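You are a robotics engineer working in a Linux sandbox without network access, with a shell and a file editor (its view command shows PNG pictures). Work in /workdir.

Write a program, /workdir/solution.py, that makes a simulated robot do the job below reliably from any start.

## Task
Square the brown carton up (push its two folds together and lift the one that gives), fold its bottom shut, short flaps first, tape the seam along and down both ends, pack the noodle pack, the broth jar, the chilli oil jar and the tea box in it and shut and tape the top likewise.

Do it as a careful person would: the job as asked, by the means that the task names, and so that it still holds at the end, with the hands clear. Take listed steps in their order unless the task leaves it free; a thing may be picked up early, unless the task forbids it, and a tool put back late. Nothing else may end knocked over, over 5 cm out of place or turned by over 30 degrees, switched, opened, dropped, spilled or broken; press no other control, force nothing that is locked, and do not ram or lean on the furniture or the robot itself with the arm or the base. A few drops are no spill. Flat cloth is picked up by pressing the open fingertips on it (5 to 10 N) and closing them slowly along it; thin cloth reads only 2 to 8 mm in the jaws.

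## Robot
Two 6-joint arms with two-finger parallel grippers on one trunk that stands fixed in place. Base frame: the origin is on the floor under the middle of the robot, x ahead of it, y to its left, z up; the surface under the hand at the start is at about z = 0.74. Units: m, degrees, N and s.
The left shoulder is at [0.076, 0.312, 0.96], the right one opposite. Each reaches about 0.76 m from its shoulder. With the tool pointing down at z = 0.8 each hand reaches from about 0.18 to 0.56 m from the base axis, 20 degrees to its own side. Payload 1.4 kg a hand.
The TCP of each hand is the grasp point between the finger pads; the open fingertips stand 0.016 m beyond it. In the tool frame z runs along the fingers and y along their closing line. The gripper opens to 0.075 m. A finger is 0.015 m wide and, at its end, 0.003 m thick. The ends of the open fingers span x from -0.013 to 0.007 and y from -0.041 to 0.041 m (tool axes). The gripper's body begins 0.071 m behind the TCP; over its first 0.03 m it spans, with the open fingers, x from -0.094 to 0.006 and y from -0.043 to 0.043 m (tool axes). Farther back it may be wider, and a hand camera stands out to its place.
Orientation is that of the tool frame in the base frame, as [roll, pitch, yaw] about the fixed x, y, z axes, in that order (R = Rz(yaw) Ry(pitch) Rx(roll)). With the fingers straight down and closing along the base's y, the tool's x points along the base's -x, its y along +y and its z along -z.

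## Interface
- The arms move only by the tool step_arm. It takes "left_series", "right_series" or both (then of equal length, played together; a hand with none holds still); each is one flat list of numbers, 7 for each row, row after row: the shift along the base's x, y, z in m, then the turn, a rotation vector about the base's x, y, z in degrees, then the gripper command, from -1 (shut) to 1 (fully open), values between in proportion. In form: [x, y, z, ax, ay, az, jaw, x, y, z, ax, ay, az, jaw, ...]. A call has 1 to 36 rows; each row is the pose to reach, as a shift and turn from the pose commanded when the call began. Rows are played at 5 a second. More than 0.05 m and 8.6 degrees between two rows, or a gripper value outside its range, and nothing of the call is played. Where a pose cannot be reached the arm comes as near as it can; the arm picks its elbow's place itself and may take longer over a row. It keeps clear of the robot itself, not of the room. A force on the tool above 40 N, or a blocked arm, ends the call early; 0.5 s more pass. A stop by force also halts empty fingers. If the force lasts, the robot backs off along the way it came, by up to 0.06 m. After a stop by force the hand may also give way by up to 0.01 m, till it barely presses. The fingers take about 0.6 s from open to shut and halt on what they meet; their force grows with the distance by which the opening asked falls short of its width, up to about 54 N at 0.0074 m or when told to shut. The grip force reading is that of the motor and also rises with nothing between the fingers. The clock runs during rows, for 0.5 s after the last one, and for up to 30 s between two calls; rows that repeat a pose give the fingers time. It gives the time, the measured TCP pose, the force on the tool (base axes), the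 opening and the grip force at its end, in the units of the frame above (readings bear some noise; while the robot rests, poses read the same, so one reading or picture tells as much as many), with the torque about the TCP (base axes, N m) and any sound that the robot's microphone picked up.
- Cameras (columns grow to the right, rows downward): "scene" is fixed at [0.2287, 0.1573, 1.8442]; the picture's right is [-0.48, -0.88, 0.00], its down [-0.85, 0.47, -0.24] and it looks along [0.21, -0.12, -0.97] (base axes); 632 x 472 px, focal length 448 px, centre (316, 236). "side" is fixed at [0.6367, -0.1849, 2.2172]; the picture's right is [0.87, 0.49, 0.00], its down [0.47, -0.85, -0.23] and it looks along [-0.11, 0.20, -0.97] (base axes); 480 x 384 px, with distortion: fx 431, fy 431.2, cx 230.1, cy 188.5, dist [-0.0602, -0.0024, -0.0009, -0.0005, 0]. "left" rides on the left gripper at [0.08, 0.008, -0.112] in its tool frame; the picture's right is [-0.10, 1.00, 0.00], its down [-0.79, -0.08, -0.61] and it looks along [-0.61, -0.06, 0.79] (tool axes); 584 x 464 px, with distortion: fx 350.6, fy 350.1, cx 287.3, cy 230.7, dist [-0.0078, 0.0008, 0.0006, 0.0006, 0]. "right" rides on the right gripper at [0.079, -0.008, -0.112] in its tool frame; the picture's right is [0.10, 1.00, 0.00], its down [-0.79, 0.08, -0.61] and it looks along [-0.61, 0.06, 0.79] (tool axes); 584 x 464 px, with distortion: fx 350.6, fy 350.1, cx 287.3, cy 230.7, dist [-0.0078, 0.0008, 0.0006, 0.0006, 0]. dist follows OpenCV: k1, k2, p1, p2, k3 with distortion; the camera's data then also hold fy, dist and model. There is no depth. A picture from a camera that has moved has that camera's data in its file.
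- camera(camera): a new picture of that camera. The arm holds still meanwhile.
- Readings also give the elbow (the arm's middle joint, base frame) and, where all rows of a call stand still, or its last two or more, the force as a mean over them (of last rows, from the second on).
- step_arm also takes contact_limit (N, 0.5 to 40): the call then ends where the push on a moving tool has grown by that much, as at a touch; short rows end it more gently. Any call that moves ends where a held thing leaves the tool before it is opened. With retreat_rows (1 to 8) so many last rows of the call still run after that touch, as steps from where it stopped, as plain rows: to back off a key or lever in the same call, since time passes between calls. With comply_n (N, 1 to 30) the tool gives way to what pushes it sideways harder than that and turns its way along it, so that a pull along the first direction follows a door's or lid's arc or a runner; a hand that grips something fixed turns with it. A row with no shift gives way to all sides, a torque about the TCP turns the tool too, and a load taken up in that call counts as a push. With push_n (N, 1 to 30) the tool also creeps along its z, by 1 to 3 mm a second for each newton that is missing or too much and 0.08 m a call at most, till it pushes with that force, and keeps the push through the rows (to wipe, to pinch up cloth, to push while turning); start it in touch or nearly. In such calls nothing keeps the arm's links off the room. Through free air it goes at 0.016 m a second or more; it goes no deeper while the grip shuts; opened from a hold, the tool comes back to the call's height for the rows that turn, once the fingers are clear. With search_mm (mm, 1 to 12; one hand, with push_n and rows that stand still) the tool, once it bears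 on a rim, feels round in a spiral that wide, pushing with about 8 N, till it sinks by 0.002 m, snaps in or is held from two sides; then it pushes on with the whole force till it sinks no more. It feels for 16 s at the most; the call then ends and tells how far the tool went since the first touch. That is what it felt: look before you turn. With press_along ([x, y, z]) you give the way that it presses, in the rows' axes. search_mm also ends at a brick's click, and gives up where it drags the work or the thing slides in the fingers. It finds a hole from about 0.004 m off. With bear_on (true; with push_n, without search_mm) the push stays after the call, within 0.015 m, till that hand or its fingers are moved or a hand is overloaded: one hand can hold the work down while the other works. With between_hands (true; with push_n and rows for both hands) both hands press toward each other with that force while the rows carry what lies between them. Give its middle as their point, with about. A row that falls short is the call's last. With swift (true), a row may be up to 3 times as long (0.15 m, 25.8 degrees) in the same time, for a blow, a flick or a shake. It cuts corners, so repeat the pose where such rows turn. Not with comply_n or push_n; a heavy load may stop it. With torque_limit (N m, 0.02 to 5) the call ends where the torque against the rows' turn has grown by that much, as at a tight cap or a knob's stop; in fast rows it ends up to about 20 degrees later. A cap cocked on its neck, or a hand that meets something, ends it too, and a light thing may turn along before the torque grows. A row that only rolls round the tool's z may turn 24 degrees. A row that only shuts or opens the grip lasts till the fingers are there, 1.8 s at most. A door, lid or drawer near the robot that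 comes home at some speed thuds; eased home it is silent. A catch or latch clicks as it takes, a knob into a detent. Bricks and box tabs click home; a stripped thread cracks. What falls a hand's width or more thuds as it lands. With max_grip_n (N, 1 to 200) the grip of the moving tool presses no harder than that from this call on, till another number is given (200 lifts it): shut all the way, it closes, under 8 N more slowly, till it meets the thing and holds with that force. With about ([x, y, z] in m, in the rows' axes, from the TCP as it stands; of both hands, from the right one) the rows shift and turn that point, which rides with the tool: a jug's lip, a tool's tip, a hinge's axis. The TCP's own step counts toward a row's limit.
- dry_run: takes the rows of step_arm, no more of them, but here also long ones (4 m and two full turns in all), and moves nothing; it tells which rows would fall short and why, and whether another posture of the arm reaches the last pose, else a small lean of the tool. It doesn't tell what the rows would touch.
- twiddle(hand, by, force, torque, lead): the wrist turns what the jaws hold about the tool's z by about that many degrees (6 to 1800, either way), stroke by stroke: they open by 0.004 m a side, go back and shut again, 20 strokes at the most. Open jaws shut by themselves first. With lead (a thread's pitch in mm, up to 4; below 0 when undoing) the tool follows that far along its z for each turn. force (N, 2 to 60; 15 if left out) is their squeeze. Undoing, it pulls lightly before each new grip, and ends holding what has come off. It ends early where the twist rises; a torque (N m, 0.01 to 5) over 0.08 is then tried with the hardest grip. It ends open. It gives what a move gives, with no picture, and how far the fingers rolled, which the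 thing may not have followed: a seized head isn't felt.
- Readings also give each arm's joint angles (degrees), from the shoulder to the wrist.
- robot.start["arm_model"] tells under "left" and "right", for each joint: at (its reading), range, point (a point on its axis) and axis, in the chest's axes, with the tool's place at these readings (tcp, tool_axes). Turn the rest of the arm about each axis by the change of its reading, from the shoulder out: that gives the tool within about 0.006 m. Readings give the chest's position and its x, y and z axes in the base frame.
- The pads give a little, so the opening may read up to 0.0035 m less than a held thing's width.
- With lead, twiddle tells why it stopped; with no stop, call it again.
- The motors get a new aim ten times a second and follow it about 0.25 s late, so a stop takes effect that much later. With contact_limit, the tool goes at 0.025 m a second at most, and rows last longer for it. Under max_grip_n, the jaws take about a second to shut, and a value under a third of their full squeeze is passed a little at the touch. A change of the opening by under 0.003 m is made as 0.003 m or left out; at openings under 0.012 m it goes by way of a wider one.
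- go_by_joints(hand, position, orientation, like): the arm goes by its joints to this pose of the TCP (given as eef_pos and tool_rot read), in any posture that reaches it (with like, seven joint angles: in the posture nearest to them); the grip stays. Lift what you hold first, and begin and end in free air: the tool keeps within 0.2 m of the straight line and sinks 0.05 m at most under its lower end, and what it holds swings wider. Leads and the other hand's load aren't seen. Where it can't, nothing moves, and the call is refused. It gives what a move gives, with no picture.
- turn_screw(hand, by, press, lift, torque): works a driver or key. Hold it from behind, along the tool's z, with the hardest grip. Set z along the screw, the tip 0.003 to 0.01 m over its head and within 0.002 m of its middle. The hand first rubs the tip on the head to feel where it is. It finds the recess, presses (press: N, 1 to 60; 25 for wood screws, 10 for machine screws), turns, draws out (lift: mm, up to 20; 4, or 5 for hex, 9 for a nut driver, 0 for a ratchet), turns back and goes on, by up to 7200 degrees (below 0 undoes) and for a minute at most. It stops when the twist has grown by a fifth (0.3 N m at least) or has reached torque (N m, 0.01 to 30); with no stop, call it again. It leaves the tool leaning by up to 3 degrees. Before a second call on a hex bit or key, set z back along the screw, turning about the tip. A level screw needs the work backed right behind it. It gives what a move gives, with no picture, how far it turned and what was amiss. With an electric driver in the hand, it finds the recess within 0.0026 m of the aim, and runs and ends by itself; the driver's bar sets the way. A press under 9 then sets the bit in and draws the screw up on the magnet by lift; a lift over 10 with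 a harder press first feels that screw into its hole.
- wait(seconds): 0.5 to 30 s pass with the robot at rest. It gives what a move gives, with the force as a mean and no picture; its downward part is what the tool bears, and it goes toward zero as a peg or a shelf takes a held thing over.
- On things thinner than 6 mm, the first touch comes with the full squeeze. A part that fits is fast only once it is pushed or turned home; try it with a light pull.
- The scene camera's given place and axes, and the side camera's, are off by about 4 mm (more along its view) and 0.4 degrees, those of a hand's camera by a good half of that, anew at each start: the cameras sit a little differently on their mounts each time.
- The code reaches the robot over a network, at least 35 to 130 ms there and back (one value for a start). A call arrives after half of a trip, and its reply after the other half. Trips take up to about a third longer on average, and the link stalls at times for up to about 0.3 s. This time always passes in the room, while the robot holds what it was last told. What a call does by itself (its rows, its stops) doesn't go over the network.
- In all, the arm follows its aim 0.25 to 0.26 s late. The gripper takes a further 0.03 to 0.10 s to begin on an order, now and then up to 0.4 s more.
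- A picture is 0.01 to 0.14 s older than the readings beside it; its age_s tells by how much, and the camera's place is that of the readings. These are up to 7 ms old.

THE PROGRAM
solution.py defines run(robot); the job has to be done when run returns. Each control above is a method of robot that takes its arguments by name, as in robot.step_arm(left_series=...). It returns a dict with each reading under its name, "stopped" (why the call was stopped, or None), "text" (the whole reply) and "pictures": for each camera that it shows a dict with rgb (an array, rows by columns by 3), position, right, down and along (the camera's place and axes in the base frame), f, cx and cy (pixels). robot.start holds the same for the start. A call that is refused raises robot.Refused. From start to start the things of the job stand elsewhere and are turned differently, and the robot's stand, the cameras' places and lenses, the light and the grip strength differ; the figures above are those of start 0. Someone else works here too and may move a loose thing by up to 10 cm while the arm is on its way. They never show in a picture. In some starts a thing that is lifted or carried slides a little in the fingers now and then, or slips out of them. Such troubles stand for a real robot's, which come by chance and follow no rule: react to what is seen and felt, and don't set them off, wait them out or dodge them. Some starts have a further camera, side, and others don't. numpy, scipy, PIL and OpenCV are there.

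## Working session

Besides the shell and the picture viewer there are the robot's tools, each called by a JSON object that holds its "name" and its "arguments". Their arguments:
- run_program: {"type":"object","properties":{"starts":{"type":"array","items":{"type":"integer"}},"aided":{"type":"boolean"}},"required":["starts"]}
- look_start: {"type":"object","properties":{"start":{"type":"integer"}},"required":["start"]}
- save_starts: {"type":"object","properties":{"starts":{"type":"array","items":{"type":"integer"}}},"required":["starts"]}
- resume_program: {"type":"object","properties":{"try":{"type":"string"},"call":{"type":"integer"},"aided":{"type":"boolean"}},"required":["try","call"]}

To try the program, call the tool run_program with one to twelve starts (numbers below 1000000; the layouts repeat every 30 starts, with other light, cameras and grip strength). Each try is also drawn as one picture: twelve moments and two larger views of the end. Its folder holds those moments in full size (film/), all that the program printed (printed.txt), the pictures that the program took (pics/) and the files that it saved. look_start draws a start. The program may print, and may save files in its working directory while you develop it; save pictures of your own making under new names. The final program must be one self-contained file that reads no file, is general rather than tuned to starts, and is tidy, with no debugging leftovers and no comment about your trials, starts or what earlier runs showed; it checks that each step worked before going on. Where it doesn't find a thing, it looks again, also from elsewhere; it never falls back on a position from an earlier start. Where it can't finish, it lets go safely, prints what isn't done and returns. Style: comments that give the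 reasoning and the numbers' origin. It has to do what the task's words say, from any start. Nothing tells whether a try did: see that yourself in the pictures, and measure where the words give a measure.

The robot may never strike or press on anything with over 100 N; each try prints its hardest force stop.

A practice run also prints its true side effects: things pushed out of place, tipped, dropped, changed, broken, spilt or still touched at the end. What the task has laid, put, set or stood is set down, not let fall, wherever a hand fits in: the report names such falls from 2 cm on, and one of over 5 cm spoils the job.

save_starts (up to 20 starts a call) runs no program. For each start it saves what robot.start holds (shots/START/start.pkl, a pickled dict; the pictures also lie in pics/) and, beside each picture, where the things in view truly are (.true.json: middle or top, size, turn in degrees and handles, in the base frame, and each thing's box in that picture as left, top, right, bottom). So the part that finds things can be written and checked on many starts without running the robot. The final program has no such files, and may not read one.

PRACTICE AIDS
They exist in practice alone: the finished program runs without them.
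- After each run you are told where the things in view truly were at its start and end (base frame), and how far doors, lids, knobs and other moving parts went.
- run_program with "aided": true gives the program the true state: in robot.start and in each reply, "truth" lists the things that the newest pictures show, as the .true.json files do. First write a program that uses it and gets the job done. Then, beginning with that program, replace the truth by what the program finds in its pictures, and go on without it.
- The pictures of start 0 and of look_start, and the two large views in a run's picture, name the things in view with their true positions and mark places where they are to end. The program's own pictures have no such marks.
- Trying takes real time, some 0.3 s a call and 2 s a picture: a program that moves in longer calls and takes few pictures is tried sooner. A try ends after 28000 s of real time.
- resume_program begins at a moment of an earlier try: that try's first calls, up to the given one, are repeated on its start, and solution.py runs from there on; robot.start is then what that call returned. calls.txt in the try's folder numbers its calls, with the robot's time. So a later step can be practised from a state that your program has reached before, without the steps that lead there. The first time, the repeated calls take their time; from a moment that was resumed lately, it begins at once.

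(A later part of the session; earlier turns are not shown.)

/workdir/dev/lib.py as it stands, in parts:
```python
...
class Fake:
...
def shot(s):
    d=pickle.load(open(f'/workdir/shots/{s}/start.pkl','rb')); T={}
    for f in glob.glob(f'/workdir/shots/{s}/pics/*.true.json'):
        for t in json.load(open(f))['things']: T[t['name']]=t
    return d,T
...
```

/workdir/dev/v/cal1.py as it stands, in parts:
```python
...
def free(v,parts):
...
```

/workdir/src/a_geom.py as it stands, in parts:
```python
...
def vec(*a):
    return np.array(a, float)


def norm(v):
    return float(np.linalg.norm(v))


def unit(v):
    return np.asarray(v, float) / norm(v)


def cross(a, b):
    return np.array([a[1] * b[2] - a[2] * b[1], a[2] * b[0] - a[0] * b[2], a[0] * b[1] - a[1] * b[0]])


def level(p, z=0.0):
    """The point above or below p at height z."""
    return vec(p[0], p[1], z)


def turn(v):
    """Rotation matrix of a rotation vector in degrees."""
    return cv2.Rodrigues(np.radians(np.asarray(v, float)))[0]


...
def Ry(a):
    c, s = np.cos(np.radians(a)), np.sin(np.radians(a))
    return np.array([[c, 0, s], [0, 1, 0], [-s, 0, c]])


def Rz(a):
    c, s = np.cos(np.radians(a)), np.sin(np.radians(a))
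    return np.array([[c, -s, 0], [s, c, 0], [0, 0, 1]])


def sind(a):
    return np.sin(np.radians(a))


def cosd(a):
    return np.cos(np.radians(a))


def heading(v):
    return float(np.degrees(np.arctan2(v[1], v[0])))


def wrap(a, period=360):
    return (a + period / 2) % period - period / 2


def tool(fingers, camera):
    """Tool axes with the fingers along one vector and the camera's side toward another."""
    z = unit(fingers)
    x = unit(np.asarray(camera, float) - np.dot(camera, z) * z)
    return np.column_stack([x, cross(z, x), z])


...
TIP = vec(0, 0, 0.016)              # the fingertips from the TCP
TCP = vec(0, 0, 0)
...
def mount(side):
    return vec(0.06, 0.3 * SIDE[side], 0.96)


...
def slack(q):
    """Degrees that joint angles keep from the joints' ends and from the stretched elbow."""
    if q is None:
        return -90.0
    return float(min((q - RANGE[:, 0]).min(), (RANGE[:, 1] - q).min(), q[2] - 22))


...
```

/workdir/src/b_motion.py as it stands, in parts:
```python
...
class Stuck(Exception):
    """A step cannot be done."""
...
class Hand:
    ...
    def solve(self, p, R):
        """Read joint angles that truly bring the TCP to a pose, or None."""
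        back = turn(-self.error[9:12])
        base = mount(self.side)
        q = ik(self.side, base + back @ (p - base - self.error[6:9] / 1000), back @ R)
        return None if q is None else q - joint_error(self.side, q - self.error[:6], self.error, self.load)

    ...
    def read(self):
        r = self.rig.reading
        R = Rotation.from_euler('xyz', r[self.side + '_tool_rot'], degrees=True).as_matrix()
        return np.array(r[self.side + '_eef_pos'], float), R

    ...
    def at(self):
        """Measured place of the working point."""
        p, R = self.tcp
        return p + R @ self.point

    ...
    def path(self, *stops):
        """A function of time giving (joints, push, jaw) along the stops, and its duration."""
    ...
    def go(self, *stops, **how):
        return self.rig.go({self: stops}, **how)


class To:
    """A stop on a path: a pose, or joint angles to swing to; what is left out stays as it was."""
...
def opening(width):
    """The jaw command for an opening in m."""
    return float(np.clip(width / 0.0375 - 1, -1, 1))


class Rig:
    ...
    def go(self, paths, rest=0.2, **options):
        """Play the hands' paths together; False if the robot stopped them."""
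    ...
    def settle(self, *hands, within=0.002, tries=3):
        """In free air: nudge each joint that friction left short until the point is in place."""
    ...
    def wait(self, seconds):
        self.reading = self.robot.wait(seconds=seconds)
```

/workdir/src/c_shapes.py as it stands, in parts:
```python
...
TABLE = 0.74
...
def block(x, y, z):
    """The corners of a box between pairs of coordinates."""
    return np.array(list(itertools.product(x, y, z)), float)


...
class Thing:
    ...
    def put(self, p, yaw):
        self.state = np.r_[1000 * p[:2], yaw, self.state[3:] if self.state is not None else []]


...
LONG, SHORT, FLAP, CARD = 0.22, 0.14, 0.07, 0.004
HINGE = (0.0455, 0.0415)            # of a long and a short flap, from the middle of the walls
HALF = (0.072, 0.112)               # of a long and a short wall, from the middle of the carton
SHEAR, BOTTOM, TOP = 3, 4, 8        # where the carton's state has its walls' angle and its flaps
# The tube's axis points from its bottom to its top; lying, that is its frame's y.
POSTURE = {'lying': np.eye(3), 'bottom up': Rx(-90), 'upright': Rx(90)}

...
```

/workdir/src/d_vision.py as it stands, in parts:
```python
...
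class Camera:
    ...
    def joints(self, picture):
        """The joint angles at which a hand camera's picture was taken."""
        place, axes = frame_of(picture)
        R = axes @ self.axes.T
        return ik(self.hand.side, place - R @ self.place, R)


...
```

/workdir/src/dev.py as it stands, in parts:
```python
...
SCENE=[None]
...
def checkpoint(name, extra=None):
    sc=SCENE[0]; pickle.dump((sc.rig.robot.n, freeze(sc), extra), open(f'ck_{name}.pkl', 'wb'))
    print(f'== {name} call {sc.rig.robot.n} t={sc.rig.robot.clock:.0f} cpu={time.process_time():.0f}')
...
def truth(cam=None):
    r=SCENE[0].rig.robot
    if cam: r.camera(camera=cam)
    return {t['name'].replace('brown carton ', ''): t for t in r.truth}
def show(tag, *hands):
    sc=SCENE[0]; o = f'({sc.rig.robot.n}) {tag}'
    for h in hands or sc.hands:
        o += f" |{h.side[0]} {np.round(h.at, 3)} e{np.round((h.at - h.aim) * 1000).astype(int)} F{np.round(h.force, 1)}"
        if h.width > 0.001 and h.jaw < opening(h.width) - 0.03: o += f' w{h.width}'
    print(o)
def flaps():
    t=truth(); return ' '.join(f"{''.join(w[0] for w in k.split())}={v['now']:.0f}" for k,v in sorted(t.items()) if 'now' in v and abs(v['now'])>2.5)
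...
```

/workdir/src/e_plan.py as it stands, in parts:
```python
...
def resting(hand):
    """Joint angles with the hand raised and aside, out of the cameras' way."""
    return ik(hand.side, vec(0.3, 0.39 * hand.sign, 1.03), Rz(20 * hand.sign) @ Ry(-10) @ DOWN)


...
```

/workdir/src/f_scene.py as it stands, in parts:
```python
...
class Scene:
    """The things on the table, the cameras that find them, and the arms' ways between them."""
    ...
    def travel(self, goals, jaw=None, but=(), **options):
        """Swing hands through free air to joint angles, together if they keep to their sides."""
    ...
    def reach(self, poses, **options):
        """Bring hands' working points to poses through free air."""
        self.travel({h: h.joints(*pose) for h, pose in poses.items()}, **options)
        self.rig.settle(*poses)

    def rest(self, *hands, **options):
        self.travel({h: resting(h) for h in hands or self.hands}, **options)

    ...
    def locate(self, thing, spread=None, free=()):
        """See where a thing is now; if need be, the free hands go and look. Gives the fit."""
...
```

```bash
cd /workdir && cat > src/h_carton.py <<'E'
# ---------------------------------------------------------------- setting the carton up

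# Where the arms have the most slack: to square the carton, to fold and pack it, and to tape it.
FLAT_AT, FOLD_AT, TAPE_AT = vec(0.42, 0, TABLE), vec(0.35, 0, TABLE), vec(0.48, -0.04, TABLE)
TAPE_YAW = 146                      # the seam then points at the left shoulder


def leaning(out, angle, camera=None):
    """Tool axes with the fingers pointing down and the hand leaning toward a level direction."""
    return tool(-cosd(angle) * Z - sind(angle) * out, out if camera is None else camera)


def from_above(hand, p):
    """Tool axes as nearly upright as the reach to a point on the table allows."""
    back = level(mount(hand.side) - p)
    return leaning(unit(back), np.interp(norm(back), (0.4, 0.6), (5, 27)))


def back_off(scene, shifts):
    """Hands that press on something ease off where they are, then move by given shifts."""
    scene.rig.go({h: [To(h.at, push=0 * Z, time=0.6), To(h.at + shift, speed=0.1)] for h, shift in shifts.items()})


def watch(scene, **free):
    """See where the carton is; its walls' angle and its flaps' may be left open by some degrees."""
    spread = scene.carton.spread.copy()
    spread[SHEAR], spread[BOTTOM:TOP], spread[TOP:] = (free.get(k, 0) for k in ('shear', 'bottom', 'top'))
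    try:
        return scene.locate(scene.carton, spread)
    except Lost:
        hands = [h for h in scene.hands if not h.held]
        scene.rest(*hands)
        return scene.locate(scene.carton, spread, hands)


def drag(scene):
    """Slide the flat carton under two fingertips to the middle, its bottom flaps toward the robot."""
    carton, (left, right) = scene.carton, scene.hands
    spots = block(np.linspace(-0.15, 0.15, 11), np.linspace(-0.09, 0.09, 7), (0,))
    for _ in range(10):
        watch(scene)
        shift, twist = level(FLAT_AT - carton.centre), wrap(-90 - carton.yaw)
        if norm(shift) < 0.02 and abs(twist) < 6:
            return
        # Only the middle has been cleared for swinging it round.
        twist = np.clip(twist, *vec(-1, 1) * (65 if norm(shift) < 0.04 else 10))
        tracks = np.array([level(carton.centre + k * shift, TABLE + 0.008) + spots @ Rz(carton.yaw + k * twist).T
                           for k in np.linspace(0, 1, 5)])
        # The tips grip card only when steep, so they go where they stay near their shoulders,
        # over the table, and far enough apart for the hands.
        far = [np.linalg.norm(tracks[..., :2] - mount(h.side)[:2], axis=2).max(0).clip(0.45)
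               + (0.28 - tracks[..., 0].min(0)).clip(0) * 9 for h in scene.hands]
        apart = (tracks[:, :, None, 1] - tracks[:, None, :, 1]).min(0)
        cost = np.maximum(far[0][:, None], far[1]) + 5 * (0.15 - apart).clip(0) - 0.2 * apart
        ways = {h: tracks[:, k] for h, k in zip(scene.hands, np.unravel_index(cost.argmin(), cost.shape))}
        left.point = right.point = TIP
        scene.reach({h: (w[0] + 0.035 * Z, from_above(h, w[0])) for h, w in ways.items()}, jaw=-1)
        scene.rig.go({h: [To(w[0], speed=0.06), To(push=-7 * Z)] for h, w in ways.items()}, rest=0)
        # Pressed with 7 N, it takes 2.5 N to slide.
        time = max(0.3, *(norm(w[1] - w[0]) / 0.07 for w in ways.values()))
        scene.rig.go({h: [To(b, from_above(h, b), push=-7 * Z + 2.5 * (b - a) / (norm(b - a) + 0.001), time=time)
                          for a, b in zip(w, w[1:])] for h, w in ways.items()})
        back_off(scene, {h: 0.07 * Z + 0.04 * h.sign * Y for h in scene.hands})
        carton.put(carton.centre + shift, carton.yaw + twist)
    raise Stuck('the flat carton cannot be brought to the middle')


def open_out(scene, height):
    """Push the flat carton's folds together and lift the right one; False if it did not give.

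    The right tip meets its fold at a height over the table, so that the push itself has a lever
    of a few mm. The creases spring back by about 47 degrees, so the walls go on to 135.
    """
    carton, rig, (left, right) = scene.carton, scene.rig, scene.hands
    u, v = Rz(carton.yaw)[:, :2].T
    middle, out = level(carton.centre), {left: -u, right: u}
    folds = {h: middle + (LONG + SHORT) / 2 * out[h] for h in out}
    left.point = right.point = TIP
    scene.reach({h: (level(folds[h] + 0.025 * out[h], TABLE + 0.035),
                     tool(-sind(50) * out[h] + 0.1 * v - cosd(50) * Z, -v)) for h in out}, jaw=-1)
    rig.go({h: [To(level(h.aim, TABLE - 0.002), push=-2 * Z, speed=0.04)] for h in out}, rest=0.4)
    z = {left: left.at[2] + 0.0015, right: right.at[2] + height}
    rig.go({h: [To(level(folds[h] + 0.02 * out[h], z[h]), push=0 * Z)] for h in out})
    rig.settle(left, right, within=0.001)
    rig.go({left: [To(level(folds[left], z[left]), push=4 * u - Z, speed=0.03)],
            right: [To(level(folds[right], z[right]), push=-4 * u, speed=0.03)]}, rest=0.6)
    corner, fold = left.at, right.at
    hinge = fold - SHORT * u

    def arc(angle):
        return hinge + (SHORT - 0.005) * (cosd(angle) * u + sind(angle) * Z) + 0.005 * cosd(min(angle, 90)) * u
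    rig.go({left: [To(corner, push=12 * u - Z)], right: [To(fold + 0.012 * Z, push=-12 * u, speed=0.03)]}, rest=1.6)
    for angle, force in ((20, 6), (40, 3)):
        if norm(right.at - right.aim) > 0.035:
            break
        rig.go({left: [To(push=force * u - 2 * Z, time=1)], right: [To(arc(angle), push=-force * u, time=1)]})
    if angle < 40 or norm(right.at - right.aim) > 0.015 or norm(left.at - left.aim) > 0.02:
        back_off(scene, {h: 0.08 * Z + 0.03 * out[h] for h in out})
        return False
    rig.go({left: [To(push=2 * u - 2 * Z)],
            right: [To(arc(a), push=-2 * (sind(a) * u - cosd(a) * Z), speed=0.07) for a in range(55, 136, 10)]})
    rig.wait(12)                    # the creases creep for about 10 s
    right.go(*[To(arc(a), push=0 * Z, speed=0.05) for a in range(125, 64, -10)])
    back_off(scene, {h: 0.06 * out[h] + 0.04 * Z for h in out})
    carton.state[SHEAR] = 88
    carton.put(hinge - LONG / 2 * u, carton.yaw)
    return True


def square_up(scene):
    carton = scene.carton
    for height in (0.008, 0.0065, 0.0095, 0.008, 0.005, 0.011):
        drag(scene)
        if open_out(scene, height):
            watch(scene, shear=15)
            if carton.state[SHEAR] > 70:
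                return
            break
    raise Stuck('the carton does not open out')


def stand_up(scene):
    """Pinch the upper bottom flap and swing the tube onto its top end."""
    carton, (left, right) = scene.carton, scene.hands

    def pinch(frame, pitch):
        # The fingers slant in from the right, which keeps the wrist clear of its ends.
        return frame @ tool(cosd(35) * (Ry(-pitch) @ -Z) + sind(35) * Y, -Y)
    frame = Rz(carton.yaw + 90)
    top = carton.centre + frame @ vec(0, -SHORT / 2 * cosd(carton.state[SHEAR]), HALF[0])
    p, R = top + frame @ vec(-HINGE[0] - 0.05, -0.02, 0.015), pinch(frame, 65)
    right.point = TCP
    scene.travel({left: resting(left), right: right.joints(p - 0.06 * R[:, 2], R)}, jaw=1)
    right.go(To(p, speed=0.06))
    scene.rig.settle(right)
    right.go(To(jaw=-1, time=1), rest=0.6, max_grip_n=20)
    end = FOLD_AT + vec(HALF[0], -0.02, 0.208)
    # It rolls over its far edge and then hangs clear of the table.
    right.go(*[To(end + vec(x, 0, z), pinch(np.eye(3), pitch), speed=0.08, spin=25)
               for pitch, x, z in ((45, -0.035, 0.012), (20, -0.015, 0.035), (0, 0, 0.025), (-3, 0, 0.004))],
             To(end - 0.003 * Z, push=-2 * Z, speed=0.03), rest=0.4)
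    right.go(To(right.at, push=0 * Z), To(jaw=opening(0.04), time=0.8), To(right.at - 0.06 * right.R[:, 2], speed=0.08))
    carton.posture = 'bottom up'
    carton.put(FOLD_AT, -90)
    watch(scene, shear=15, bottom=4)


E
cat >> src/dev.py <<'E'
def cstate():
    sc=SCENE[0]; c=sc.carton; r=sc.rig.robot; t={k.replace('brown carton ',''):v for k,v in r.known.items()}; n=truth()
    o=f'({r.n}) {c.posture} {np.round(c.state).astype(int).tolist()}'
    for k,v in n.items():
        if 'wall' in k and 'now' in v: o+=f" shear {180-v['now'] if 'back' in k else v['now']:.0f}"; break
    i=n.get('inside')
    if i: o+=f" in {i['top']} {i['yaw']}"
    return o+' '+' '.join(f"{''.join(w[0] for w in k.split()[:2])}={v['now']:.0f}" for k,v in sorted(n.items()) if 'flap' in k and abs(v['now'])>2.5)
_w=globals().get('watch')
def watch(sc,**k):
    f=_w(sc,**k); print(cstate(),f'sup {f.support:.2f} n{f.count} d{np.round(f.doubt[:4],1)}'); return f
E
cat > exp/s3.py <<'E'
_bo=back_off
def back_off(sc,s): show('off',*s); _bo(sc,s)
def main(sc, extra):
    drag(sc); checkpoint('flat')
    square_up(sc); checkpoint('square')
    stand_up(sc); checkpoint('stood')
E
./mk s3.py 052 clear
```

```text
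resume 052_start1 103
resume 052_start22 124
resume 052_start28 77
resume 052_start3 75
resume 052_start5 93
```

{"name": "resume_program", "arguments": {"try": "runs/052_start22", "call": 124, "aided": true}}

```text
start 22: the program ran to its end; ended at 437 s after 125 calls; force stops 1, the hardest at 63 N; side effects: none; picture: runs/053_start22/film.png
truly, at the start (base frame, m): noodle pack middle [0.42, 0.301, 0.761], turned -169.0 degrees; brown carton inside top [0.432, 0.059, 0.813], turned 147.0 degrees; broth jar middle [0.491, -0.178, 0.773], turned -169.0 degrees; chilli oil jar middle [0.578, -0.185, 0.769], turned 158.0 degrees; tea box middle [0.46, 0.21, 0.77], turned 11.0 degrees; brown carton back bottom flap middle [0.338, 0.17, 0.751], turned to 0.0 degrees (shut 90.0, open 0.0); brown carton back wall middle [0.293, 0.102, 0.751], turned to 178.0 degrees (shut 90.0, open 0.0); brown carton front bottom flap middle [0.455, 0.094, 0.742], turned to 0.0 degrees (shut 90.0, open 0.0); brown carton back top flap middle [0.249, 0.034, 0.751], turned to 0.0 degrees (shut 90.0, open 0.0); brown carton left bottom flap middle [0.486, 0.068, 0.748], turned to 0.0 degrees (shut 90.0, open 0.0); brown carton left wall middle [0.444, 0.004, 0.748], turned to 2.0 degrees (shut 90.0, open 0.0); brown carton front top flap middle [0.366, -0.043, 0.742], turned to 0.0 degrees (shut 90.0, open 0.0); brown carton left top flap middle [0.401, -0.061, 0.748], turned to 0.0 degrees (shut 90.0, open 0.0); red tape gun middle [0.502, -0.317, 0.769], turned -10.0 degrees; carton leaflet middle [0.772, 0.116, 0.873], turned -101.0 degrees
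truly, at the end (base frame, m): brown carton middle [0.428, 0.089, 0.742], turned -87.0 degrees; noodle pack middle [0.293, 0.45, 0.761], turned -91.0 degrees; brown carton inside top [0.388, 0.087, 0.813], turned -87.0 degrees; broth jar middle [0.297, -0.392, 0.773], turned -119.0 degrees; chilli oil jar middle [0.609, -0.352, 0.769], turned 139.0 degrees; tea box middle [0.375, 0.459, 0.77], turned 90.0 degrees; brown carton right bottom flap middle [0.36, -0.095, 0.744], turned to -0.1 degrees (shut 90.0, open 0.0); brown carton back bottom flap middle [0.354, -0.055, 0.75], turned to 0.5 degrees (shut 90.0, open 0.0); brown carton right wall middle [0.438, -0.091, 0.744], turned to 2.0 degrees (shut 90.0, open 0.0); brown carton back wall middle [0.436, -0.051, 0.751], turned to 178.0 degrees (shut 90.0, open 0.0); brown carton left bottom flap middle [0.349, 0.125, 0.748], turned to 0.3 degrees (shut 90.0, open 0.0); brown carton left wall middle [0.426, 0.129, 0.748], turned to 2.0 degrees (shut 90.0, open 0.0); brown carton front bottom flap middle [0.347, 0.085, 0.742], turned to 0.1 degrees (shut 90.0, open 0.0); brown carton back top flap middle [0.517, -0.046, 0.751], turned to -0.8 degrees (shut 90.0, open 0.0); brown carton left top flap middle [0.503, 0.133, 0.748], turned to 0.0 degrees (shut 90.0, open 0.0); brown carton front top flap middle [0.509, 0.093, 0.742], turned to 0.4 degrees (shut 90.0, open 0.0)
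truly, parts that move: brown carton back bottom flap turns from 90 (shut) to 0 (open) degrees: 0 at the start, 0 to 0.6 on the way, 0.5 at the end; brown carton back wall turns from 90 (shut) to 0 (open) degrees: 178 at the start, 166.5 to 178 on the way, 178 at the end; brown carton front bottom flap turns from 90 (shut) to 0 (open) degrees: 0 at the start, 0 to 0.1 on the way, 0.1 at the end; brown carton back top flap turns from 90 (shut) to 0 (open) degrees: 0 at the start, -0.8 to 0.5 on the way, -0.8 at the end; brown carton left bottom flap turns from 90 (shut) to 0 (open) degrees: 0 at the start, 0 to 0.5 on the way, 0.3 at the end; brown carton left wall turns from 90 (shut) to 0 (open) degrees: 2 at the start, 2 to 13.5 on the way, 2 at the end; brown carton front top flap turns from 90 (shut) to 0 (open) degrees: 0 at the start, -0.1 to 0.4 on the way, 0.4 at the end; brown carton left top flap turns from 90 (shut) to 0 (open) degrees: 0 at the start, 0 to 0.6 on the way, 0 at the end

(144) lying [426, 5, -146, 2, 0, 0, 0, 0, 0, 0, 0, 0] shear 2 in [0.46, 0.08, 0.813] -145.0  sup 1.00 n356 d[0.6 0.6 0.1 0. ]
(151) off |l [0.322 0.12  0.753] e[-8  0  5] F[  0.2  -0.7 -12.2] |r [ 0.481 -0.152  0.75 ] e[ 1 -2  2] F[ 2.   0.7 -7.4]
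(154) lying [413, 6, -90, 2, 0, 0, 0, 0, 0, 0, 0, 0] shear 2 in [0.374, 0.081, 0.814] -90.0  sup 0.91 n313 d[0.6 0.5 0.1 0. ]
== flat call 154 t=287 cpu=2
(156) lying [413, 6, -90, 2, 0, 0, 0, 0, 0, 0, 0, 0] shear 2 in [0.374, 0.081, 0.814] -90.0  sup 0.90 n303 d[0.6 0.6 0.1 0. ]
(167) off |l [0.409 0.193 0.747] e[-1  4 -1] F[ 2.7 -5.6 -5. ] |r [ 0.421 -0.156  0.832] e[  9 -14  -1] F[ 0.6  9.2 -2.9]
(170) lying [409, 8, -90, 2, 0, 0, 0, 0, 0, 0, 0, 0] shear 2 in [0.369, 0.082, 0.813] -89.0  sup 0.97 n481 d[0.7 0.8 0.1 0. ]
(182) off |l [0.404 0.193 0.747] e[0 3 0] F[ 1.1 -4.4 -3.6] |r [ 0.417 -0.154  0.834] e[  8 -15   0] F[ 0.9 10.  -3.5]
(185) lying [414, 8, -88, 2, 0, 0, 0, 0, 0, 0, 0, 0] shear 2 in [0.372, 0.081, 0.814] -87.0  sup 0.98 n471 d[0.7 0.9 0.1 0. ]
(195) off |l [0.394 0.153 0.761] e[-10 -28  13] F[ 0.8 -0.9 -0.9] |r [ 0.403 -0.126  0.785] e[-13  33  18] F[-0.1 -0.1  0. ]
(198) lying [416, -15, -85, 2, 0, 0, 0, 0, 0, 0, 0, 0] shear 2 in [0.371, 0.056, 0.813] -85.0  sup 0.99 n430 d[0.7 0.9 0.1 0. ]
(208) off |l [0.39  0.144 0.762] e[ -9 -25  15] F[ 1.6 -3.4 -1.6] |r [ 0.412 -0.153  0.781] e[-18  39  21] F[ 1.4 -0.1 -0.5]
(211) lying [416, -30, -83, 2, 0, 0, 0, 0, 0, 0, 0, 0] shear 2 in [0.369, 0.039, 0.813] -83.0  sup 0.98 n439 d[0.7 0.8 0.1 0. ]
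(214) off |l [0.36  0.146 0.752] e[ 0 -4  4] F[ 0.7  2.9 -8.5] |r [ 0.326 -0.158  0.749] e[-4 -8  1] F[-0.8  2.8 -8. ]
(217) lying [421, -8, -90, 2, 0, 0, 0, 0, 0, 0, 0, 0] shear 2 in [0.381, 0.064, 0.813] -89.0  sup 0.98 n314 d[0.8 0.7 0.1 0. ]
  (229) STOP stopped in row 18 (right hand): the force on the tool passed its limit at 63 N (the readings are from after the stop); the commanded pose is now the m
(231) off |l [0.417 0.179 0.747] e[0 0 0] F[-0.3  0.1  0.3] |r [ 0.406 -0.107  0.858] e[-9  0 -5] F[-0.1 -0.8  2.1]
(249)   File "solution.py", line 1883, in watch
    f=_w(sc,**k); print(cstate(),f'sup {f.support:.2f} n{f.count} d{np.round(f.doubt[:4],1)}'); return f
  File "solution.py", line 1667, in watch
    return scene.locate(scene.carton, spread, hands)
           ~~~~~~~~~~~~^^^^^^^^^^^^^^^^^^^^^^^^^^^^^
  File "solution.py", line 1290, in locate
    raise Lost(f'the {thing.name} is not to be seen')
<run_path>.Lost: the carton is not to be seen
```

```bash
cd /workdir && cat runs/012*/printed.txt | cut -c1-220 | head -12; grep -a -A0 "^(1[3-4]\|^(12" runs/053_start22/printed.txt | cut -c1-200; cat > exp/q1.py <<'E'
def wall():
    for k,v in truth().items():
        if 'wall' in k and 'now' in v: return round(180-v['now'],1) if 'back' in k else v['now']
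def attempt(sc,tilt,dl,dr,Fs=(8,14,22),lift=.012):
    carton, rig, (left, right) = sc.carton, sc.rig, sc.hands
    u, v = Rz(carton.yaw)[:, :2].T
    middle, out = level(carton.centre), {left: -u, right: u}
    folds = {h: middle + .18 * out[h] for h in out}
    sc.reach({h: (level(folds[h] + 0.025 * out[h], TABLE + 0.025), tool(-sind(tilt) * out[h] + 0.1 * v - cosd(tilt) * Z, -v)) for h in out}, jaw=-1)
    rig.go({h: [To(level(h.aim, TABLE - 0.002), push=-2 * Z, speed=0.04)] for h in out}, rest=0.4)
    z0={h:h.at[2] for h in out}; z = {left: left.at[2] + dl, right: right.at[2] + dr}
    rig.go({h: [To(level(folds[h] + 0.012 * out[h], z[h]), push=0 * Z)] for h in out}); rig.settle(left, right, within=0.001)
    rig.go({left: [To(level(folds[left], z[left]), push=3 * u - (dl==0)*Z, speed=0.03)], right: [To(level(folds[right], z[right]), push=-3 * u, speed=0.03)]}, rest=0.6)
    a,b=left.at,right.at; o=f't{tilt} z0 {1000*(z0[left]-TABLE):.0f},{1000*(z0[right]-TABLE):.0f} dz {1000*(a[2]-z0[left]):.1f},{1000*(b[2]-z0[right]):.1f} gap {1000*(b-a)@u:.0f}:'
    for F,l in [(F,0) for F in Fs]+[(Fs[-1],lift)]:
        rig.go({left: [To(a, push=F * u - Z)], right: [To(b + l * Z, push=-F * u, speed=0.03)]}, rest=1)
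        o+=f' {F}N{"^"*bool(l)} {wall()} ({1000*(left.at[2]-z0[left]):.0f},{1000*(right.at[2]-z0[right]):.0f},{1000*(right.at-left.at)@u:.0f})'
        if wall()>6 or (right.at-left.at)@u<(b-a)@u-.02: break
    print(o); rig.go({h:[To(h.at,push=0*Z,time=1),To(h.at+.02*out[h]),To(level(h.at+.03*out[h],TABLE+.05))] for h in out})
def main(sc, extra):
    for a in [(50,0,0),(50,0,.003),(50,0,.005),(50,0,.007),(50,0,.009),(50,.002,.005),(50,.002,.007),(58,0,.005),(58,0,.007),(35,0,.007),(35,0,.009),(15,0,.009)]:
        _w(sc)
        if norm(level(sc.carton.centre-FLAT_AT))>.04 or abs(sc.carton.yaw+90)>10: drag(sc)
        attempt(sc,*a)
E
./mk q1.py 053 flat
```

```text
(26) side50 [array([0.0019, 0.0036]), 2.0, 2.0, 2.0] |l [0.412 0.16  0.748] e[-5 -5  2] F[  4.5 -29.6  -3. ] |r [ 0.445 -0.179  0.757] e[-4 11  5] F[ 0.2 29.9 -2.2]
(38) side50 [array([0.0015, 0.0078]), 8.3] |l [0.414 0.164 0.746] e[-4 -4  1] F[  2.6 -11.   -2.8] |r [ 0.442 -0.185  0.761] e[0 3 4] F[-0.7 11.5 -1. ]
== checkpoint give call 38 t=59
(126) lying [352, 60, -213, 2, 0, 0, 0, 0, 0, 0, 0, 0] shear 2 in [0.432, 0.059, 0.813] 147.0  sup 0.87 n492 d[0.7 0.8 0.1 0. ]
(132) off |l [0.339 0.134 0.754] e[-6  4  6] F[  1.7  -3.1 -11.3] |r [ 0.471 -0.118  0.75 ] e[4 0 2] F[ 2.1 -0.3 -8. ]
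(135) lying [421, 9, -202, 2, 0, 0, 0, 0, 0, 0, 0, 0] shear 2 in [0.502, 0.025, 0.814] 158.0  sup 1.00 n411 d[0.7 0.8 0.1 0. ]
(141) off |l [0.343 0.045 0.757] e[6 0 9] F[ -2.4  -2.8 -10.9] |r [ 0.436 -0.115  0.749] e[-2 -9  1] F[ 2.9  1.4 -8.1]
(144) lying [426, 5, -146, 2, 0, 0, 0, 0, 0, 0, 0, 0] shear 2 in [0.46, 0.08, 0.813] -145.0  sup 1.00 n356 d[0.6 0.6 0.1 0. ]
resume 053_start22 154
```

{"name": "resume_program", "arguments": {"try": "runs/053_start22", "call": 154, "aided": true}}

```text
start 22: the program ran to its end; ended at 566 s after 197 calls; force stops 1, the hardest at 40 N; side effects: none; picture: runs/054_start22/film.png
truly, at the start (base frame, m): noodle pack middle [0.42, 0.301, 0.761], turned -169.0 degrees; brown carton inside top [0.432, 0.059, 0.813], turned 147.0 degrees; broth jar middle [0.491, -0.178, 0.773], turned -169.0 degrees; chilli oil jar middle [0.578, -0.185, 0.769], turned 158.0 degrees; tea box middle [0.46, 0.21, 0.77], turned 11.0 degrees; brown carton back bottom flap middle [0.338, 0.17, 0.751], turned to 0.0 degrees (shut 90.0, open 0.0); brown carton back wall middle [0.293, 0.102, 0.751], turned to 178.0 degrees (shut 90.0, open 0.0); brown carton front bottom flap middle [0.455, 0.094, 0.742], turned to 0.0 degrees (shut 90.0, open 0.0); brown carton back top flap middle [0.249, 0.034, 0.751], turned to 0.0 degrees (shut 90.0, open 0.0); brown carton left bottom flap middle [0.486, 0.068, 0.748], turned to 0.0 degrees (shut 90.0, open 0.0); brown carton left wall middle [0.444, 0.004, 0.748], turned to 2.0 degrees (shut 90.0, open 0.0); brown carton front top flap middle [0.366, -0.043, 0.742], turned to 0.0 degrees (shut 90.0, open 0.0); brown carton left top flap middle [0.401, -0.061, 0.748],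 turned to 0.0 degrees (shut 90.0, open 0.0); red tape gun middle [0.502, -0.317, 0.769], turned -10.0 degrees; carton leaflet middle [0.772, 0.116, 0.873], turned -101.0 degrees
truly, at the end (base frame, m): brown carton middle [0.421, 0.067, 0.742], turned -91.0 degrees; noodle pack middle [0.293, 0.45, 0.761], turned -91.0 degrees; brown carton inside top [0.382, 0.068, 0.813], turned -91.0 degrees; broth jar middle [0.297, -0.392, 0.773], turned -119.0 degrees; chilli oil jar middle [0.609, -0.352, 0.769], turned 139.0 degrees; tea box middle [0.375, 0.459, 0.77], turned 90.0 degrees; brown carton left wall middle [0.422, 0.108, 0.748], turned to 2.0 degrees (shut 90.0, open 0.0); brown carton right wall middle [0.417, -0.113, 0.744], turned to 2.0 degrees (shut 90.0, open 0.0); brown carton left top flap middle [0.499, 0.106, 0.748], turned to 0.1 degrees (shut 90.0, open 0.0); brown carton left bottom flap middle [0.345, 0.109, 0.748], turned to 0.4 degrees (shut 90.0, open 0.0); brown carton right bottom flap middle [0.34, -0.111, 0.744], turned to 0.3 degrees (shut 90.0, open 0.0); brown carton back wall middle [0.418, -0.072, 0.751], turned to 178.0 degrees (shut 90.0, open 0.0); brown carton front top flap middle [0.503, 0.066, 0.742], turned to 0.3 degrees (shut 90.0, open 0.0); brown carton back bottom flap middle [0.337, -0.071, 0.751], turned to -0.0 degrees (shut 90.0, open 0.0); brown carton back top flap middle [0.5, -0.074, 0.75], turned to 0.5 degrees (shut 90.0, open 0.0); brown carton front bottom flap middle [0.34, 0.069, 0.742], turned to 0.0 degrees (shut 90.0, open 0.0)
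truly, parts that move: brown carton back bottom flap turns from 90 (shut) to 0 (open) degrees: 0 at the start, 0 to 0.5 on the way, -0 at the end; brown carton back wall turns from 90 (shut) to 0 (open) degrees: 178 at the start, 171.9 to 178 on the way, 178 at the end; brown carton front bottom flap turns from 90 (shut) to 0 (open) degrees: 0 at the start, 0 to 0.3 on the way, 0 at the end; brown carton back top flap turns from 90 (shut) to 0 (open) degrees: 0 at the start, 0 to 0.5 on the way, 0.5 at the end; brown carton left bottom flap turns from 90 (shut) to 0 (open) degrees: 0 at the start, 0 to 0.5 on the way, 0.4 at the end; brown carton left wall turns from 90 (shut) to 0 (open) degrees: 2 at the start, 2 to 8.1 on the way, 2 at the end; brown carton front top flap turns from 90 (shut) to 0 (open) degrees: 0 at the start, -0.1 to 0.3 on the way, 0.3 at the end; brown carton left top flap turns from 90 (shut) to 0 (open) degrees: 0 at the start, 0 to 0.6 on the way, 0.1 at the end
t50 z0 6,-1 dz 1.2,1.3 gap 362: 8N 2.0 (2,2,360) 14N 2.0 (3,2,358) 22N 2.0 (3,3,355) 22N^ 2.0 (3,13,354)
t50 z0 6,-1 dz 0.9,4.4 gap 363: 8N 2.0 (1,5,361) 14N 2.0 (2,5,358) 22N 2.0 (3,6,355) 22N^ 8.1 (3,21,355)
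t50 z0 6,-1 dz 1.3,1.3 gap 362: 8N 2.0 (3,1,360) 14N 2.0 (4,2,357) 22N 2.0 (5,2,354) 22N^ 2.0 (5,12,353)
t50 z0 6,-1 dz 1.3,5.6 gap 363: 8N 2.0 (3,5,361) 14N 2.0 (5,5,359) 22N 2.0 (6,6,355) 22N^ 6.0 (5,17,355)
t50 z0 6,-1 dz 1.0,11.0 gap 363: 8N 2.0 (11,20,327)
t50 z0 6,-1 dz 1.6,3.8 gap 363: 8N 2.0 (2,4,362) 14N 2.0 (3,5,359) 22N 2.0 (3,5,356) 22N^ 6.5 (3,16,355)
t50 z0 6,-1 dz 1.5,7.2 gap 363: 8N 2.0 (2,7,361) 14N 2.0 (3,8,359) 22N 2.0 (3,9,356) 22N^ 7.0 (4,21,355)
t58 z0 6,-1 dz 1.4,3.8 gap 362: 8N 2.0 (2,3,361) 14N 2.0 (3,4,359) 22N 2.0 (3,5,356) 22N^ 6.2 (3,15,355)
  (290) STOP stopped in row 7 (left hand): the force on the tool passed its limit at 40 N (the readings are from after the stop); the commanded pose is now the mea
t58 z0 6,-1 dz 1.1,7.2 gap 362: 8N 2.0 (3,9,361) 14N 2.0 (2,11,359) 22N 2.0 (1,10,363) 22N^ 5.3 (3,20,354)
t35 z0 6,-1 dz 1.9,7.1 gap 361: 8N 2.0 (6,5,359) 14N 2.0 (7,6,356) 22N 2.0 (8,7,352) 22N^ 6.0 (7,18,352)
(311) lying [391, -39, -103, 2, 0, 0, 0, 0, 0, 0, 0, 0] shear 2 in [0.368, 0.043, 0.813] -103.0  sup 0.98 n426 d[0.7 0.9 0.1 0. ]
(320) lying [421, -4, -92, 2, 0, 0, 0, 0, 0, 0, 0, 0] shear 2 in [0.384, 0.072, 0.814] -92.0  sup 0.94 n264 d[0.6 0.6 0.1 0. ]
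t35 z0 6,-1 dz 1.6,8.9 gap 363: 8N 2.0 (2,9,360) 14N 2.0 (3,10,358) 22N 2.1 (4,11,354) 22N^ 6.3 (4,21,353)
t15 z0 5,-2 dz 1.1,10.2 gap 363: 8N 2.0 (1,11,360) 14N 2.0 (2,11,357) 22N 2.0 (2,12,352) 22N^ 5.9 (2,21,351)
```

```bash
cd /workdir && python3 - <<'E'
p='src/h_carton.py'; s=open(p).read()
a=s.index("    rig.go({left: [To(corner, push=12"); b=s.index("    rig.go({left: [To(push=2 * u - 2 * Z)]")
s=s[:a]+'''    # Nearly flat, the push has next to no lever, so it starts hard and eases as the walls rise.
    steps = ((0, 19), (7, 19), (14, 17), (22, 12), (30, 8), (42, 4))
    done = rig.go({left: [To(corner, push=force * u - 2 * Z, time=1.2) for _, force in steps],
                   right: [To(arc(angle), push=-force * u, time=1.2) for angle, force in steps]})
    # At 42 degrees the folds are 23 mm nearer; a tip that has slipped off is far from its path.
    nearer = norm(fold - corner) - norm(right.at - left.at)
    if not done or nearer < 0.012 or max(norm(h.at - h.aim) for h in out) > 0.025:
        back_off(scene, {h: 0.06 * Z + 0.03 * out[h] for h in out})
        return False
'''+s[b:]
s=s.replace("(0.008, 0.0065, 0.0095, 0.008, 0.005, 0.011)","(0.006, 0.007, 0.005, 0.008, 0.006, 0.004)")
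s=s.replace('''    The right tip meets its fold at a height over the table, so that the push itself has a lever
    of a few mm. The creases''','''    The right tip meets its fold at a height over the table, on the upper of the two layers. The creases''')
open(p,'w').write(s)
E
cat > exp/s3.py <<'E'
_bo=back_off
def back_off(sc,s):
    if sc.carton.posture!='lying' or abs(sc.left.at[1])>.17: show('off',*s); print(cstate()[-70:])
    _bo(sc,s)
def main(sc, extra):
    drag(sc); checkpoint('flat')
    square_up(sc); checkpoint('square')
    stand_up(sc); checkpoint('stood')
E
./mk s3.py 053 flat
```

```text
resume 053_start22 154
```

{"name": "resume_program", "arguments": {"try": "runs/053_start22", "call": 154, "aided": true}}

```text
start 22: the program ran to its end; ended at 361 s after 30 calls; force stops 0; side effects: none; picture: runs/055_start22/film.png
truly, at the start (base frame, m): noodle pack middle [0.42, 0.301, 0.761], turned -169.0 degrees; brown carton inside top [0.432, 0.059, 0.813], turned 147.0 degrees; broth jar middle [0.491, -0.178, 0.773], turned -169.0 degrees; chilli oil jar middle [0.578, -0.185, 0.769], turned 158.0 degrees; tea box middle [0.46, 0.21, 0.77], turned 11.0 degrees; brown carton back bottom flap middle [0.338, 0.17, 0.751], turned to 0.0 degrees (shut 90.0, open 0.0); brown carton back wall middle [0.293, 0.102, 0.751], turned to 178.0 degrees (shut 90.0, open 0.0); brown carton front bottom flap middle [0.455, 0.094, 0.742], turned to 0.0 degrees (shut 90.0, open 0.0); brown carton back top flap middle [0.249, 0.034, 0.751], turned to 0.0 degrees (shut 90.0, open 0.0); brown carton left bottom flap middle [0.486, 0.068, 0.748], turned to 0.0 degrees (shut 90.0, open 0.0); brown carton left wall middle [0.444, 0.004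, 0.748], turned to 2.0 degrees (shut 90.0, open 0.0); brown carton front top flap middle [0.366, -0.043, 0.742], turned to 0.0 degrees (shut 90.0, open 0.0); brown carton left top flap middle [0.401, -0.061, 0.748], turned to 0.0 degrees (shut 90.0, open 0.0); red tape gun middle [0.502, -0.317, 0.769], turned -10.0 degrees; carton leaflet middle [0.772, 0.116, 0.873], turned -101.0 degrees
truly, at the end (base frame, m): brown carton middle [0.291, 0.046, 0.856], turned -90.0 degrees; noodle pack middle [0.293, 0.45, 0.761], turned -91.0 degrees; brown carton inside top [0.363, 0.046, 0.896], turned -90.0 degrees; broth jar middle [0.297, -0.392, 0.773], turned -119.0 degrees; chilli oil jar middle [0.609, -0.352, 0.769], turned 139.0 degrees; tea box middle [0.375, 0.459, 0.77], turned 90.0 degrees; brown carton back bottom flap middle [0.429, 0.007, 0.938], turned to -0.6 degrees (shut 90.0, open 0.0); brown carton right bottom flap middle [0.359, -0.085, 0.934], turned to -0.0 degrees (shut 90.0, open 0.0); brown carton back wall middle [0.429, 0.007, 0.856], turned to 106.2 degrees (shut 90.0, open 0.0); brown carton right wall middle [0.359, -0.086, 0.856], turned to 73.8 degrees (shut 90.0, open 0.0); brown carton front bottom flap middle [0.291, 0.046, 0.938], turned to 0.1 degrees (shut 90.0, open 0.0); brown carton left bottom flap middle [0.361, 0.138, 0.934], turned to 0.4 degrees (shut 90.0, open 0.0); brown carton back top flap middle [0.429, 0.007, 0.775], turned to -0.2 degrees (shut 90.0, open 0.0); brown carton right top flap middle [0.359, -0.086, 0.779], turned to -0.1 degrees (shut 90.0, open 0.0); brown carton left wall middle [0.361, 0.138, 0.856], turned to 73.8 degrees (shut 90.0, open 0.0); brown carton front top flap middle [0.292, 0.046, 0.775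], turned to 1.5 degrees (shut 90.0, open 0.0)
truly, parts that move: brown carton back bottom flap turns from 90 (shut) to 0 (open) degrees: 0 at the start, -11.8 to 0.4 on the way, -0.6 at the end; brown carton back wall turns from 90 (shut) to 0 (open) degrees: 178 at the start, 45 to 178 on the way, 106.2 at the end; brown carton front bottom flap turns from 90 (shut) to 0 (open) degrees: 0 at the start, 0 to 0.1 on the way, 0.1 at the end; brown carton back top flap turns from 90 (shut) to 0 (open) degrees: 0 at the start, -0.2 to 0.5 on the way, -0.2 at the end; brown carton left bottom flap turns from 90 (shut) to 0 (open) degrees: 0 at the start, 0 to 0.4 on the way, 0.4 at the end; brown carton left wall turns from 90 (shut) to 0 (open) degrees: 2 at the start, 2 to 135 on the way, 73.8 at the end; brown carton front top flap turns from 90 (shut) to 0 (open) degrees: 0 at the start, 0 to 4.1 on the way, 1.5 at the end; brown carton left top flap turns from 90 (shut) to 0 (open) degrees: 0 at the start, 0 to 2.8 on the way, 1.4 at the end
(156) lying [413, 6, -90, 2, 0, 0, 0, 0, 0, 0, 0, 0] shear 2 in [0.374, 0.081, 0.814] -90.0  sup 0.92 n313 d[0.6 0.6 0.1 0. ]
== flat call 156 t=0 cpu=0
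(158) lying [413, 5, -90, 2, 0, 0, 0, 0, 0, 0, 0, 0] shear 2 in [0.374, 0.081, 0.814] -90.0  sup 0.91 n309 d[0.6 0.6 0.1 0. ]
(172) off |l [0.409 0.191 0.747] e[-1  2  0] F[ 1.6 -3.5 -3.8] |r [ 0.41  -0.095  0.864] e[-1 -2 -1] F[ 0.8  1.2 -0.5]
0, 2, 0, 0, 0, 0, 0, 0, 0, 0] shear 91 in [0.373, 0.072, 0.813] -91.0 
(175) lying [413, 69, -91, 90, 0, 0, 0, 0, 0, 0, 0, 0] shear 91  sup 0.99 n377 d[0.8 0.8 0.1 0.2]
== square call 175 t=334 cpu=1
(184) bottom up [362, 22, -91, 73, -1, 0, 2, 1, 0, 0, 0, 0] shear 74 in [0.363, 0.046, 0.896] -90.0  sup 0.98 n264 d[0.8 1.  0.2 0.5]
== stood call 184 t=360 cpu=1
```

```bash
cd /workdir && python3 - <<'E'
p='src/h_carton.py'; s=open(p).read()
a=s.index("    end = FOLD_AT + vec(HALF[0]"); b=s.index("    right.go(To(right.at, push=0 * Z), To(jaw=opening(0.04)")
s=s[:a]+'''    end = FOLD_AT + vec(HALF[0], -0.02, 0.208)
    # It rolls over its far edge, and goes sideways only once it hangs: a drag would shear it.
    aside = p[1] + 0.005 - end[1]
    right.go(*[To(end + vec(x, y, z), pinch(np.eye(3), pitch), speed=0.08, spin=25) for pitch, x, y, z in (
        (45, -0.035, aside, 0.012), (20, -0.015, aside, 0.04), (0, 0, aside, 0.03), (-3, 0, 0, 0.02))],
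        To(end - 0.003 * Z, push=-2 * Z, speed=0.03), rest=0.4)
'''+s[b:]
s+='''# ---------------------------------------------------------------- the standing carton


def seam(carton):
    """The level directions along the seam, to the left, and across it, away from the robot."""
    along = Rz(wrap(carton.yaw - 90, 180) + 90) @ X
    return along, cross(along, Z)


def cage(scene, place, yaw, diagonal=None):
    """Take two opposite corners between the open fingers and slide the carton to a place.

    Yaw is the seam's heading there. The left hand takes the far corner if the diagonal is 1 and
    the near one if it is -1; by default, that which keeps the hands most nearly side by side.
    """
    carton, rig = scene.carton, scene.rig
    start, first = level(carton.centre), heading(seam(carton)[0])
    diagonal = diagonal or (1 if first + yaw > 180 else -1)
    # The tips go 25 mm under the walls' top, and the hands lean enough to clear standing flaps.
    z, width = carton.centre[2] + HINGE[1] - 0.025, 0.06

    def hold(hand, k, gap=0.0, skew=0.0):
        frame = Rz(first + k * (yaw - first)) * hand.sign
        corner = frame @ vec(HALF[1] + skew, -diagonal * HALF[0], 0)
        out = frame @ unit(vec(1, -diagonal, 0))
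        p = level(start + k * (place - start) + corner + (gap - width / 2) * out, z)
        return p, leaning(out, 55), -2.5 * unit(corner)
    # Where the walls are not yet square, the corners stand out along the seam.
    skew = SHORT / 2 * abs(cosd(carton.state[SHEAR]))
    for hand in scene.hands:
        hand.point = TIP - 0.013 * X        # the fingertips' upper edge, which leads
    scene.reach({h: hold(h, 0, 0.035, skew)[:2] for h in scene.hands}, jaw=opening(width))
    rig.go({h: [To(hold(h, 0, 0, skew)[0], speed=0.05), To(*hold(h, 0), time=1)] for h in scene.hands}, rest=0.4)
    time = max(0.2, norm(level(place - start)) / 0.07 / 4, abs(yaw - first) / 20 / 4)
    rig.go({h: [To(*hold(h, k), time=time) for k in (0.25, 0.5, 0.75, 1)] for h in scene.hands}, rest=0.6)
    back_off(scene, {h: hold(h, 1, 0.045)[0] - hold(h, 1)[0] + 0.01 * Z for h in scene.hands})
    carton.put(place, carton.yaw + yaw - first)


def fold_pair(scene, out, half, axes, until, force):
    """Both hands fold two facing flaps in together, so that their pushes balance, and crease them.

    The left hand's flap is on the side `out` and half is its hinge's distance from the middle;
    axes gives a hand's tool axes at a flap angle. Gives the angle that was reached.
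    """
    rig, (left, right) = scene.rig, scene.hands
    centre = scene.carton.centre + HINGE[half > 0.1] * Z

    def arc(hand, angle, gap=0.005):
        # The tips run 56 mm from the hinges, on the flaps' outer faces.
        return (centre + hand.sign * out * (half - 0.056 * sind(angle) + gap * cosd(angle))
                + Z * (0.056 * cosd(angle) + gap * sind(angle)))
    left.point = right.point = TIP
    scene.reach({h: (arc(h, 0, 0.035), axes(h, 0)) for h in scene.hands})
    rig.go({h: [To(arc(h, 0, 0.01), speed=0.06)] for h in scene.hands})
    now, push = 0, {h: -force * (h.sign * out * cosd(10) + Z * sind(10)) for h in scene.hands}
    for _ in range(20):
        # Each step starts from the force that the last one took, so the soft arms do not lag.
        goal = min(now + 14, until)
        if not rig.go({h: [To(arc(h, goal), axes(h, goal), push=push[h], speed=0.04)] for h in scene.hands}):
            break
        inward, up = half - (left.at - right.at) @ out / 2, (left.at[2] + right.at[2]) / 2 - centre[2]
        radius = np.hypot(inward, up)
        now = np.degrees(np.arctan2(inward, up) + np.arctan(0.005 / radius))
        for h in scene.hands:
            f = turn(10 * h.sign * cross(out, Z)) @ h.force
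            push[h] = f * min(1, 14 / norm(f))
        if now > until - 5 or radius < 0.035:
            rig.wait(10)
            break
    rig.go({h: [To(arc(h, a), axes(h, a), push=0 * Z, speed=0.05) for a in np.linspace(goal - 15, 0.4 * goal, 4)]
            + [To(arc(h, 0.4 * goal) + 0.03 * Z + 0.07 * h.sign * out)] for h in scene.hands})
    return now


def fold_shorts(scene, until):
    along, _ = seam(scene.carton)
    scene.rig.go({h: [To(jaw=opening(0.04))] for h in scene.hands}, rest=0)
    return fold_pair(scene, along, HALF[1], lambda h, a: leaning(h.sign * along, 50 - a / 4.5), until, 3)


def fold_longs(scene):
    """With the seam toward the left shoulder: the left hand reaches over, the right one pushes."""
    along, across = seam(scene.carton)

    def axes(hand, angle):
        if hand is scene.right:
            return leaning(-across, 55 - angle / 4)
        return tool(-Z - np.tan(np.radians(35 - angle / 9)) * across - 0.8 * along, along)
    scene.rig.go({scene.left: [To(jaw=-1)], scene.right: [To(jaw=opening(0.04))]}, rest=0)
    return fold_pair(scene, across, HALF[0], axes, 92, 6)


def fold_bottom(scene):
    carton = scene.carton
    cage(scene, FOLD_AT, 90, -1)
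    watch(scene, shear=10)
    # Folded to 140 degrees the short flaps stay at about 95, out of the long ones' way.
    print(fold_shorts(scene, 140))
    carton.state[SHEAR], carton.state[BOTTOM + 1:TOP:2] = 90, 95
    watch(scene, bottom=3)
    cage(scene, TAPE_AT, TAPE_YAW)
    watch(scene, bottom=3)
    print(fold_longs(scene))
    carton.state[BOTTOM:TOP:2] = 53
    watch(scene, bottom=5)


'''
open(p,'w').write(s)
E
cat > dev/rch.py <<'E'
exec(open('/workdir/dev/lib.py').read())
d,T=shot(0); sc=Scene(Fake(d)); L,R=sc.hands
for C in (vec(.48,-.04,.902),vec(.44,-.01,.902)):
  al=Rz(146)@X; ac=cross(al,Z); o=[]
  for a,gap in ((0,.035),(0,.005),(45,.005),(90,.005)):
    arc=lambda h:C+h.sign*ac*(.072-.056*sind(a)+gap*cosd(a))+Z*(.056*cosd(a)+gap*sind(a))
    RL=tool(-Z-np.tan(np.radians(35-a/9))*ac-.8*al,al); RR=leaning(-ac,55-a/4)
    o.append((round(slack(L.solve(arc(L)-RL@TIP,RL))),round(slack(R.solve(arc(R)-RR@TIP,RR)))))
  print(C,o)
for C,yaw,dg in ((vec(.35,0,.873),90,-1),(vec(.35,0,.873),90,1),(vec(.48,-.04,.873),146,1),(vec(.48,-.04,.805),146,1),(vec(.35,0,.805),90,1)):
  o=[]
  for h in sc.hands:
    fr=Rz(yaw)*h.sign; out=fr@unit(vec(1,-dg,0)); Rr=leaning(out,55)
    for gap in (0,.035): q=h.solve(C+fr@vec(.112,-dg*.072,0)+(gap-.03)*out-Rr@(TIP-.013*X),Rr); o.append(round(slack(q)))
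  print(C,yaw,dg,o)
E
python3 dev/rch.py
```

```text
[ 0.48  -0.04   0.902] [(26, 51), (34, 55), (46, 63), (57, 52)]
[ 0.44  -0.01   0.902] [(40, 44), (45, 48), (55, 66), (64, 55)]
[0.35  0.    0.873] 90 -1 [12, 6, -17, -26]
[0.35  0.    0.873] 90 1 [-17, -26, 12, 6]
[ 0.48  -0.04   0.873] 146 1 [43, 40, 4, -7]
[ 0.48  -0.04   0.805] 146 1 [43, 40, 16, 7]
[0.35  0.    0.805] 90 1 [-17, -21, 5, -3]
```

```bash
cd /workdir && cat > dev/rch.py <<'E'
exec(open('/workdir/dev/lib.py').read())
d,T=shot(0); sc=Scene(Fake(d)); L,R=sc.hands
for C,yaw,dg,h in ((vec(.35,0,.873),90,1,L),(vec(.35,0,.805),90,1,L),(vec(.35,0,.805),90,1,R),(vec(.48,-.04,.873),146,1,R),(vec(.48,-.04,.873),146,1,L)):
  print(C,yaw,h.side)
  for tau in (35,45,55):
    o=[]
    for al in (15,25,35,45,55,65,75):
      fr=Rz(yaw)*h.sign; out=fr@vec(cosd(al),-dg*sind(al),0); Rr=leaning(out,tau)
      mid=fr@vec(.112-.03*sind(al),-dg*(.072-.03*cosd(al)),0)
      o.append(min(round(slack(h.solve(C+mid+gap*out-Rr@(TIP-.013*X),Rr))) for gap in (0,.03)))
    print('  ',tau,o)
E
python3 dev/rch.py
```

```text
[0.35  0.    0.873] 90 left
   35 [27, 16, 5, -4, -14, -25, -90]
   45 [21, 9, -2, -12, -27, -90, -90]
   55 [13, -1, -12, -24, -90, -90, -90]
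[0.35  0.    0.805] 90 left
   35 [27, 16, 5, -4, -14, -22, -90]
   45 [21, 9, -2, -12, -21, -90, -90]
   55 [13, -1, -12, -21, -90, -90, -90]
[0.35  0.    0.805] 90 right
   35 [28, 23, 20, 18, 18, 20, 24]
   45 [21, 15, 10, 8, 8, 11, 16]
   55 [16, 7, 1, -1, -1, 3, 9]
[ 0.48  -0.04   0.873] 146 right
   35 [-90, -90, -90, 6, 22, 35, 47]
   45 [-90, -90, -90, 2, 24, 41, 47]
   55 [-90, -90, -90, -5, 24, 34, 38]
[ 0.48  -0.04   0.873] 146 left
   35 [53, 58, 63, 55, 45, 33, 21]
   45 [42, 47, 54, 50, 45, 36, 19]
   55 [32, 37, 45, 40, 35, 33, 15]
```

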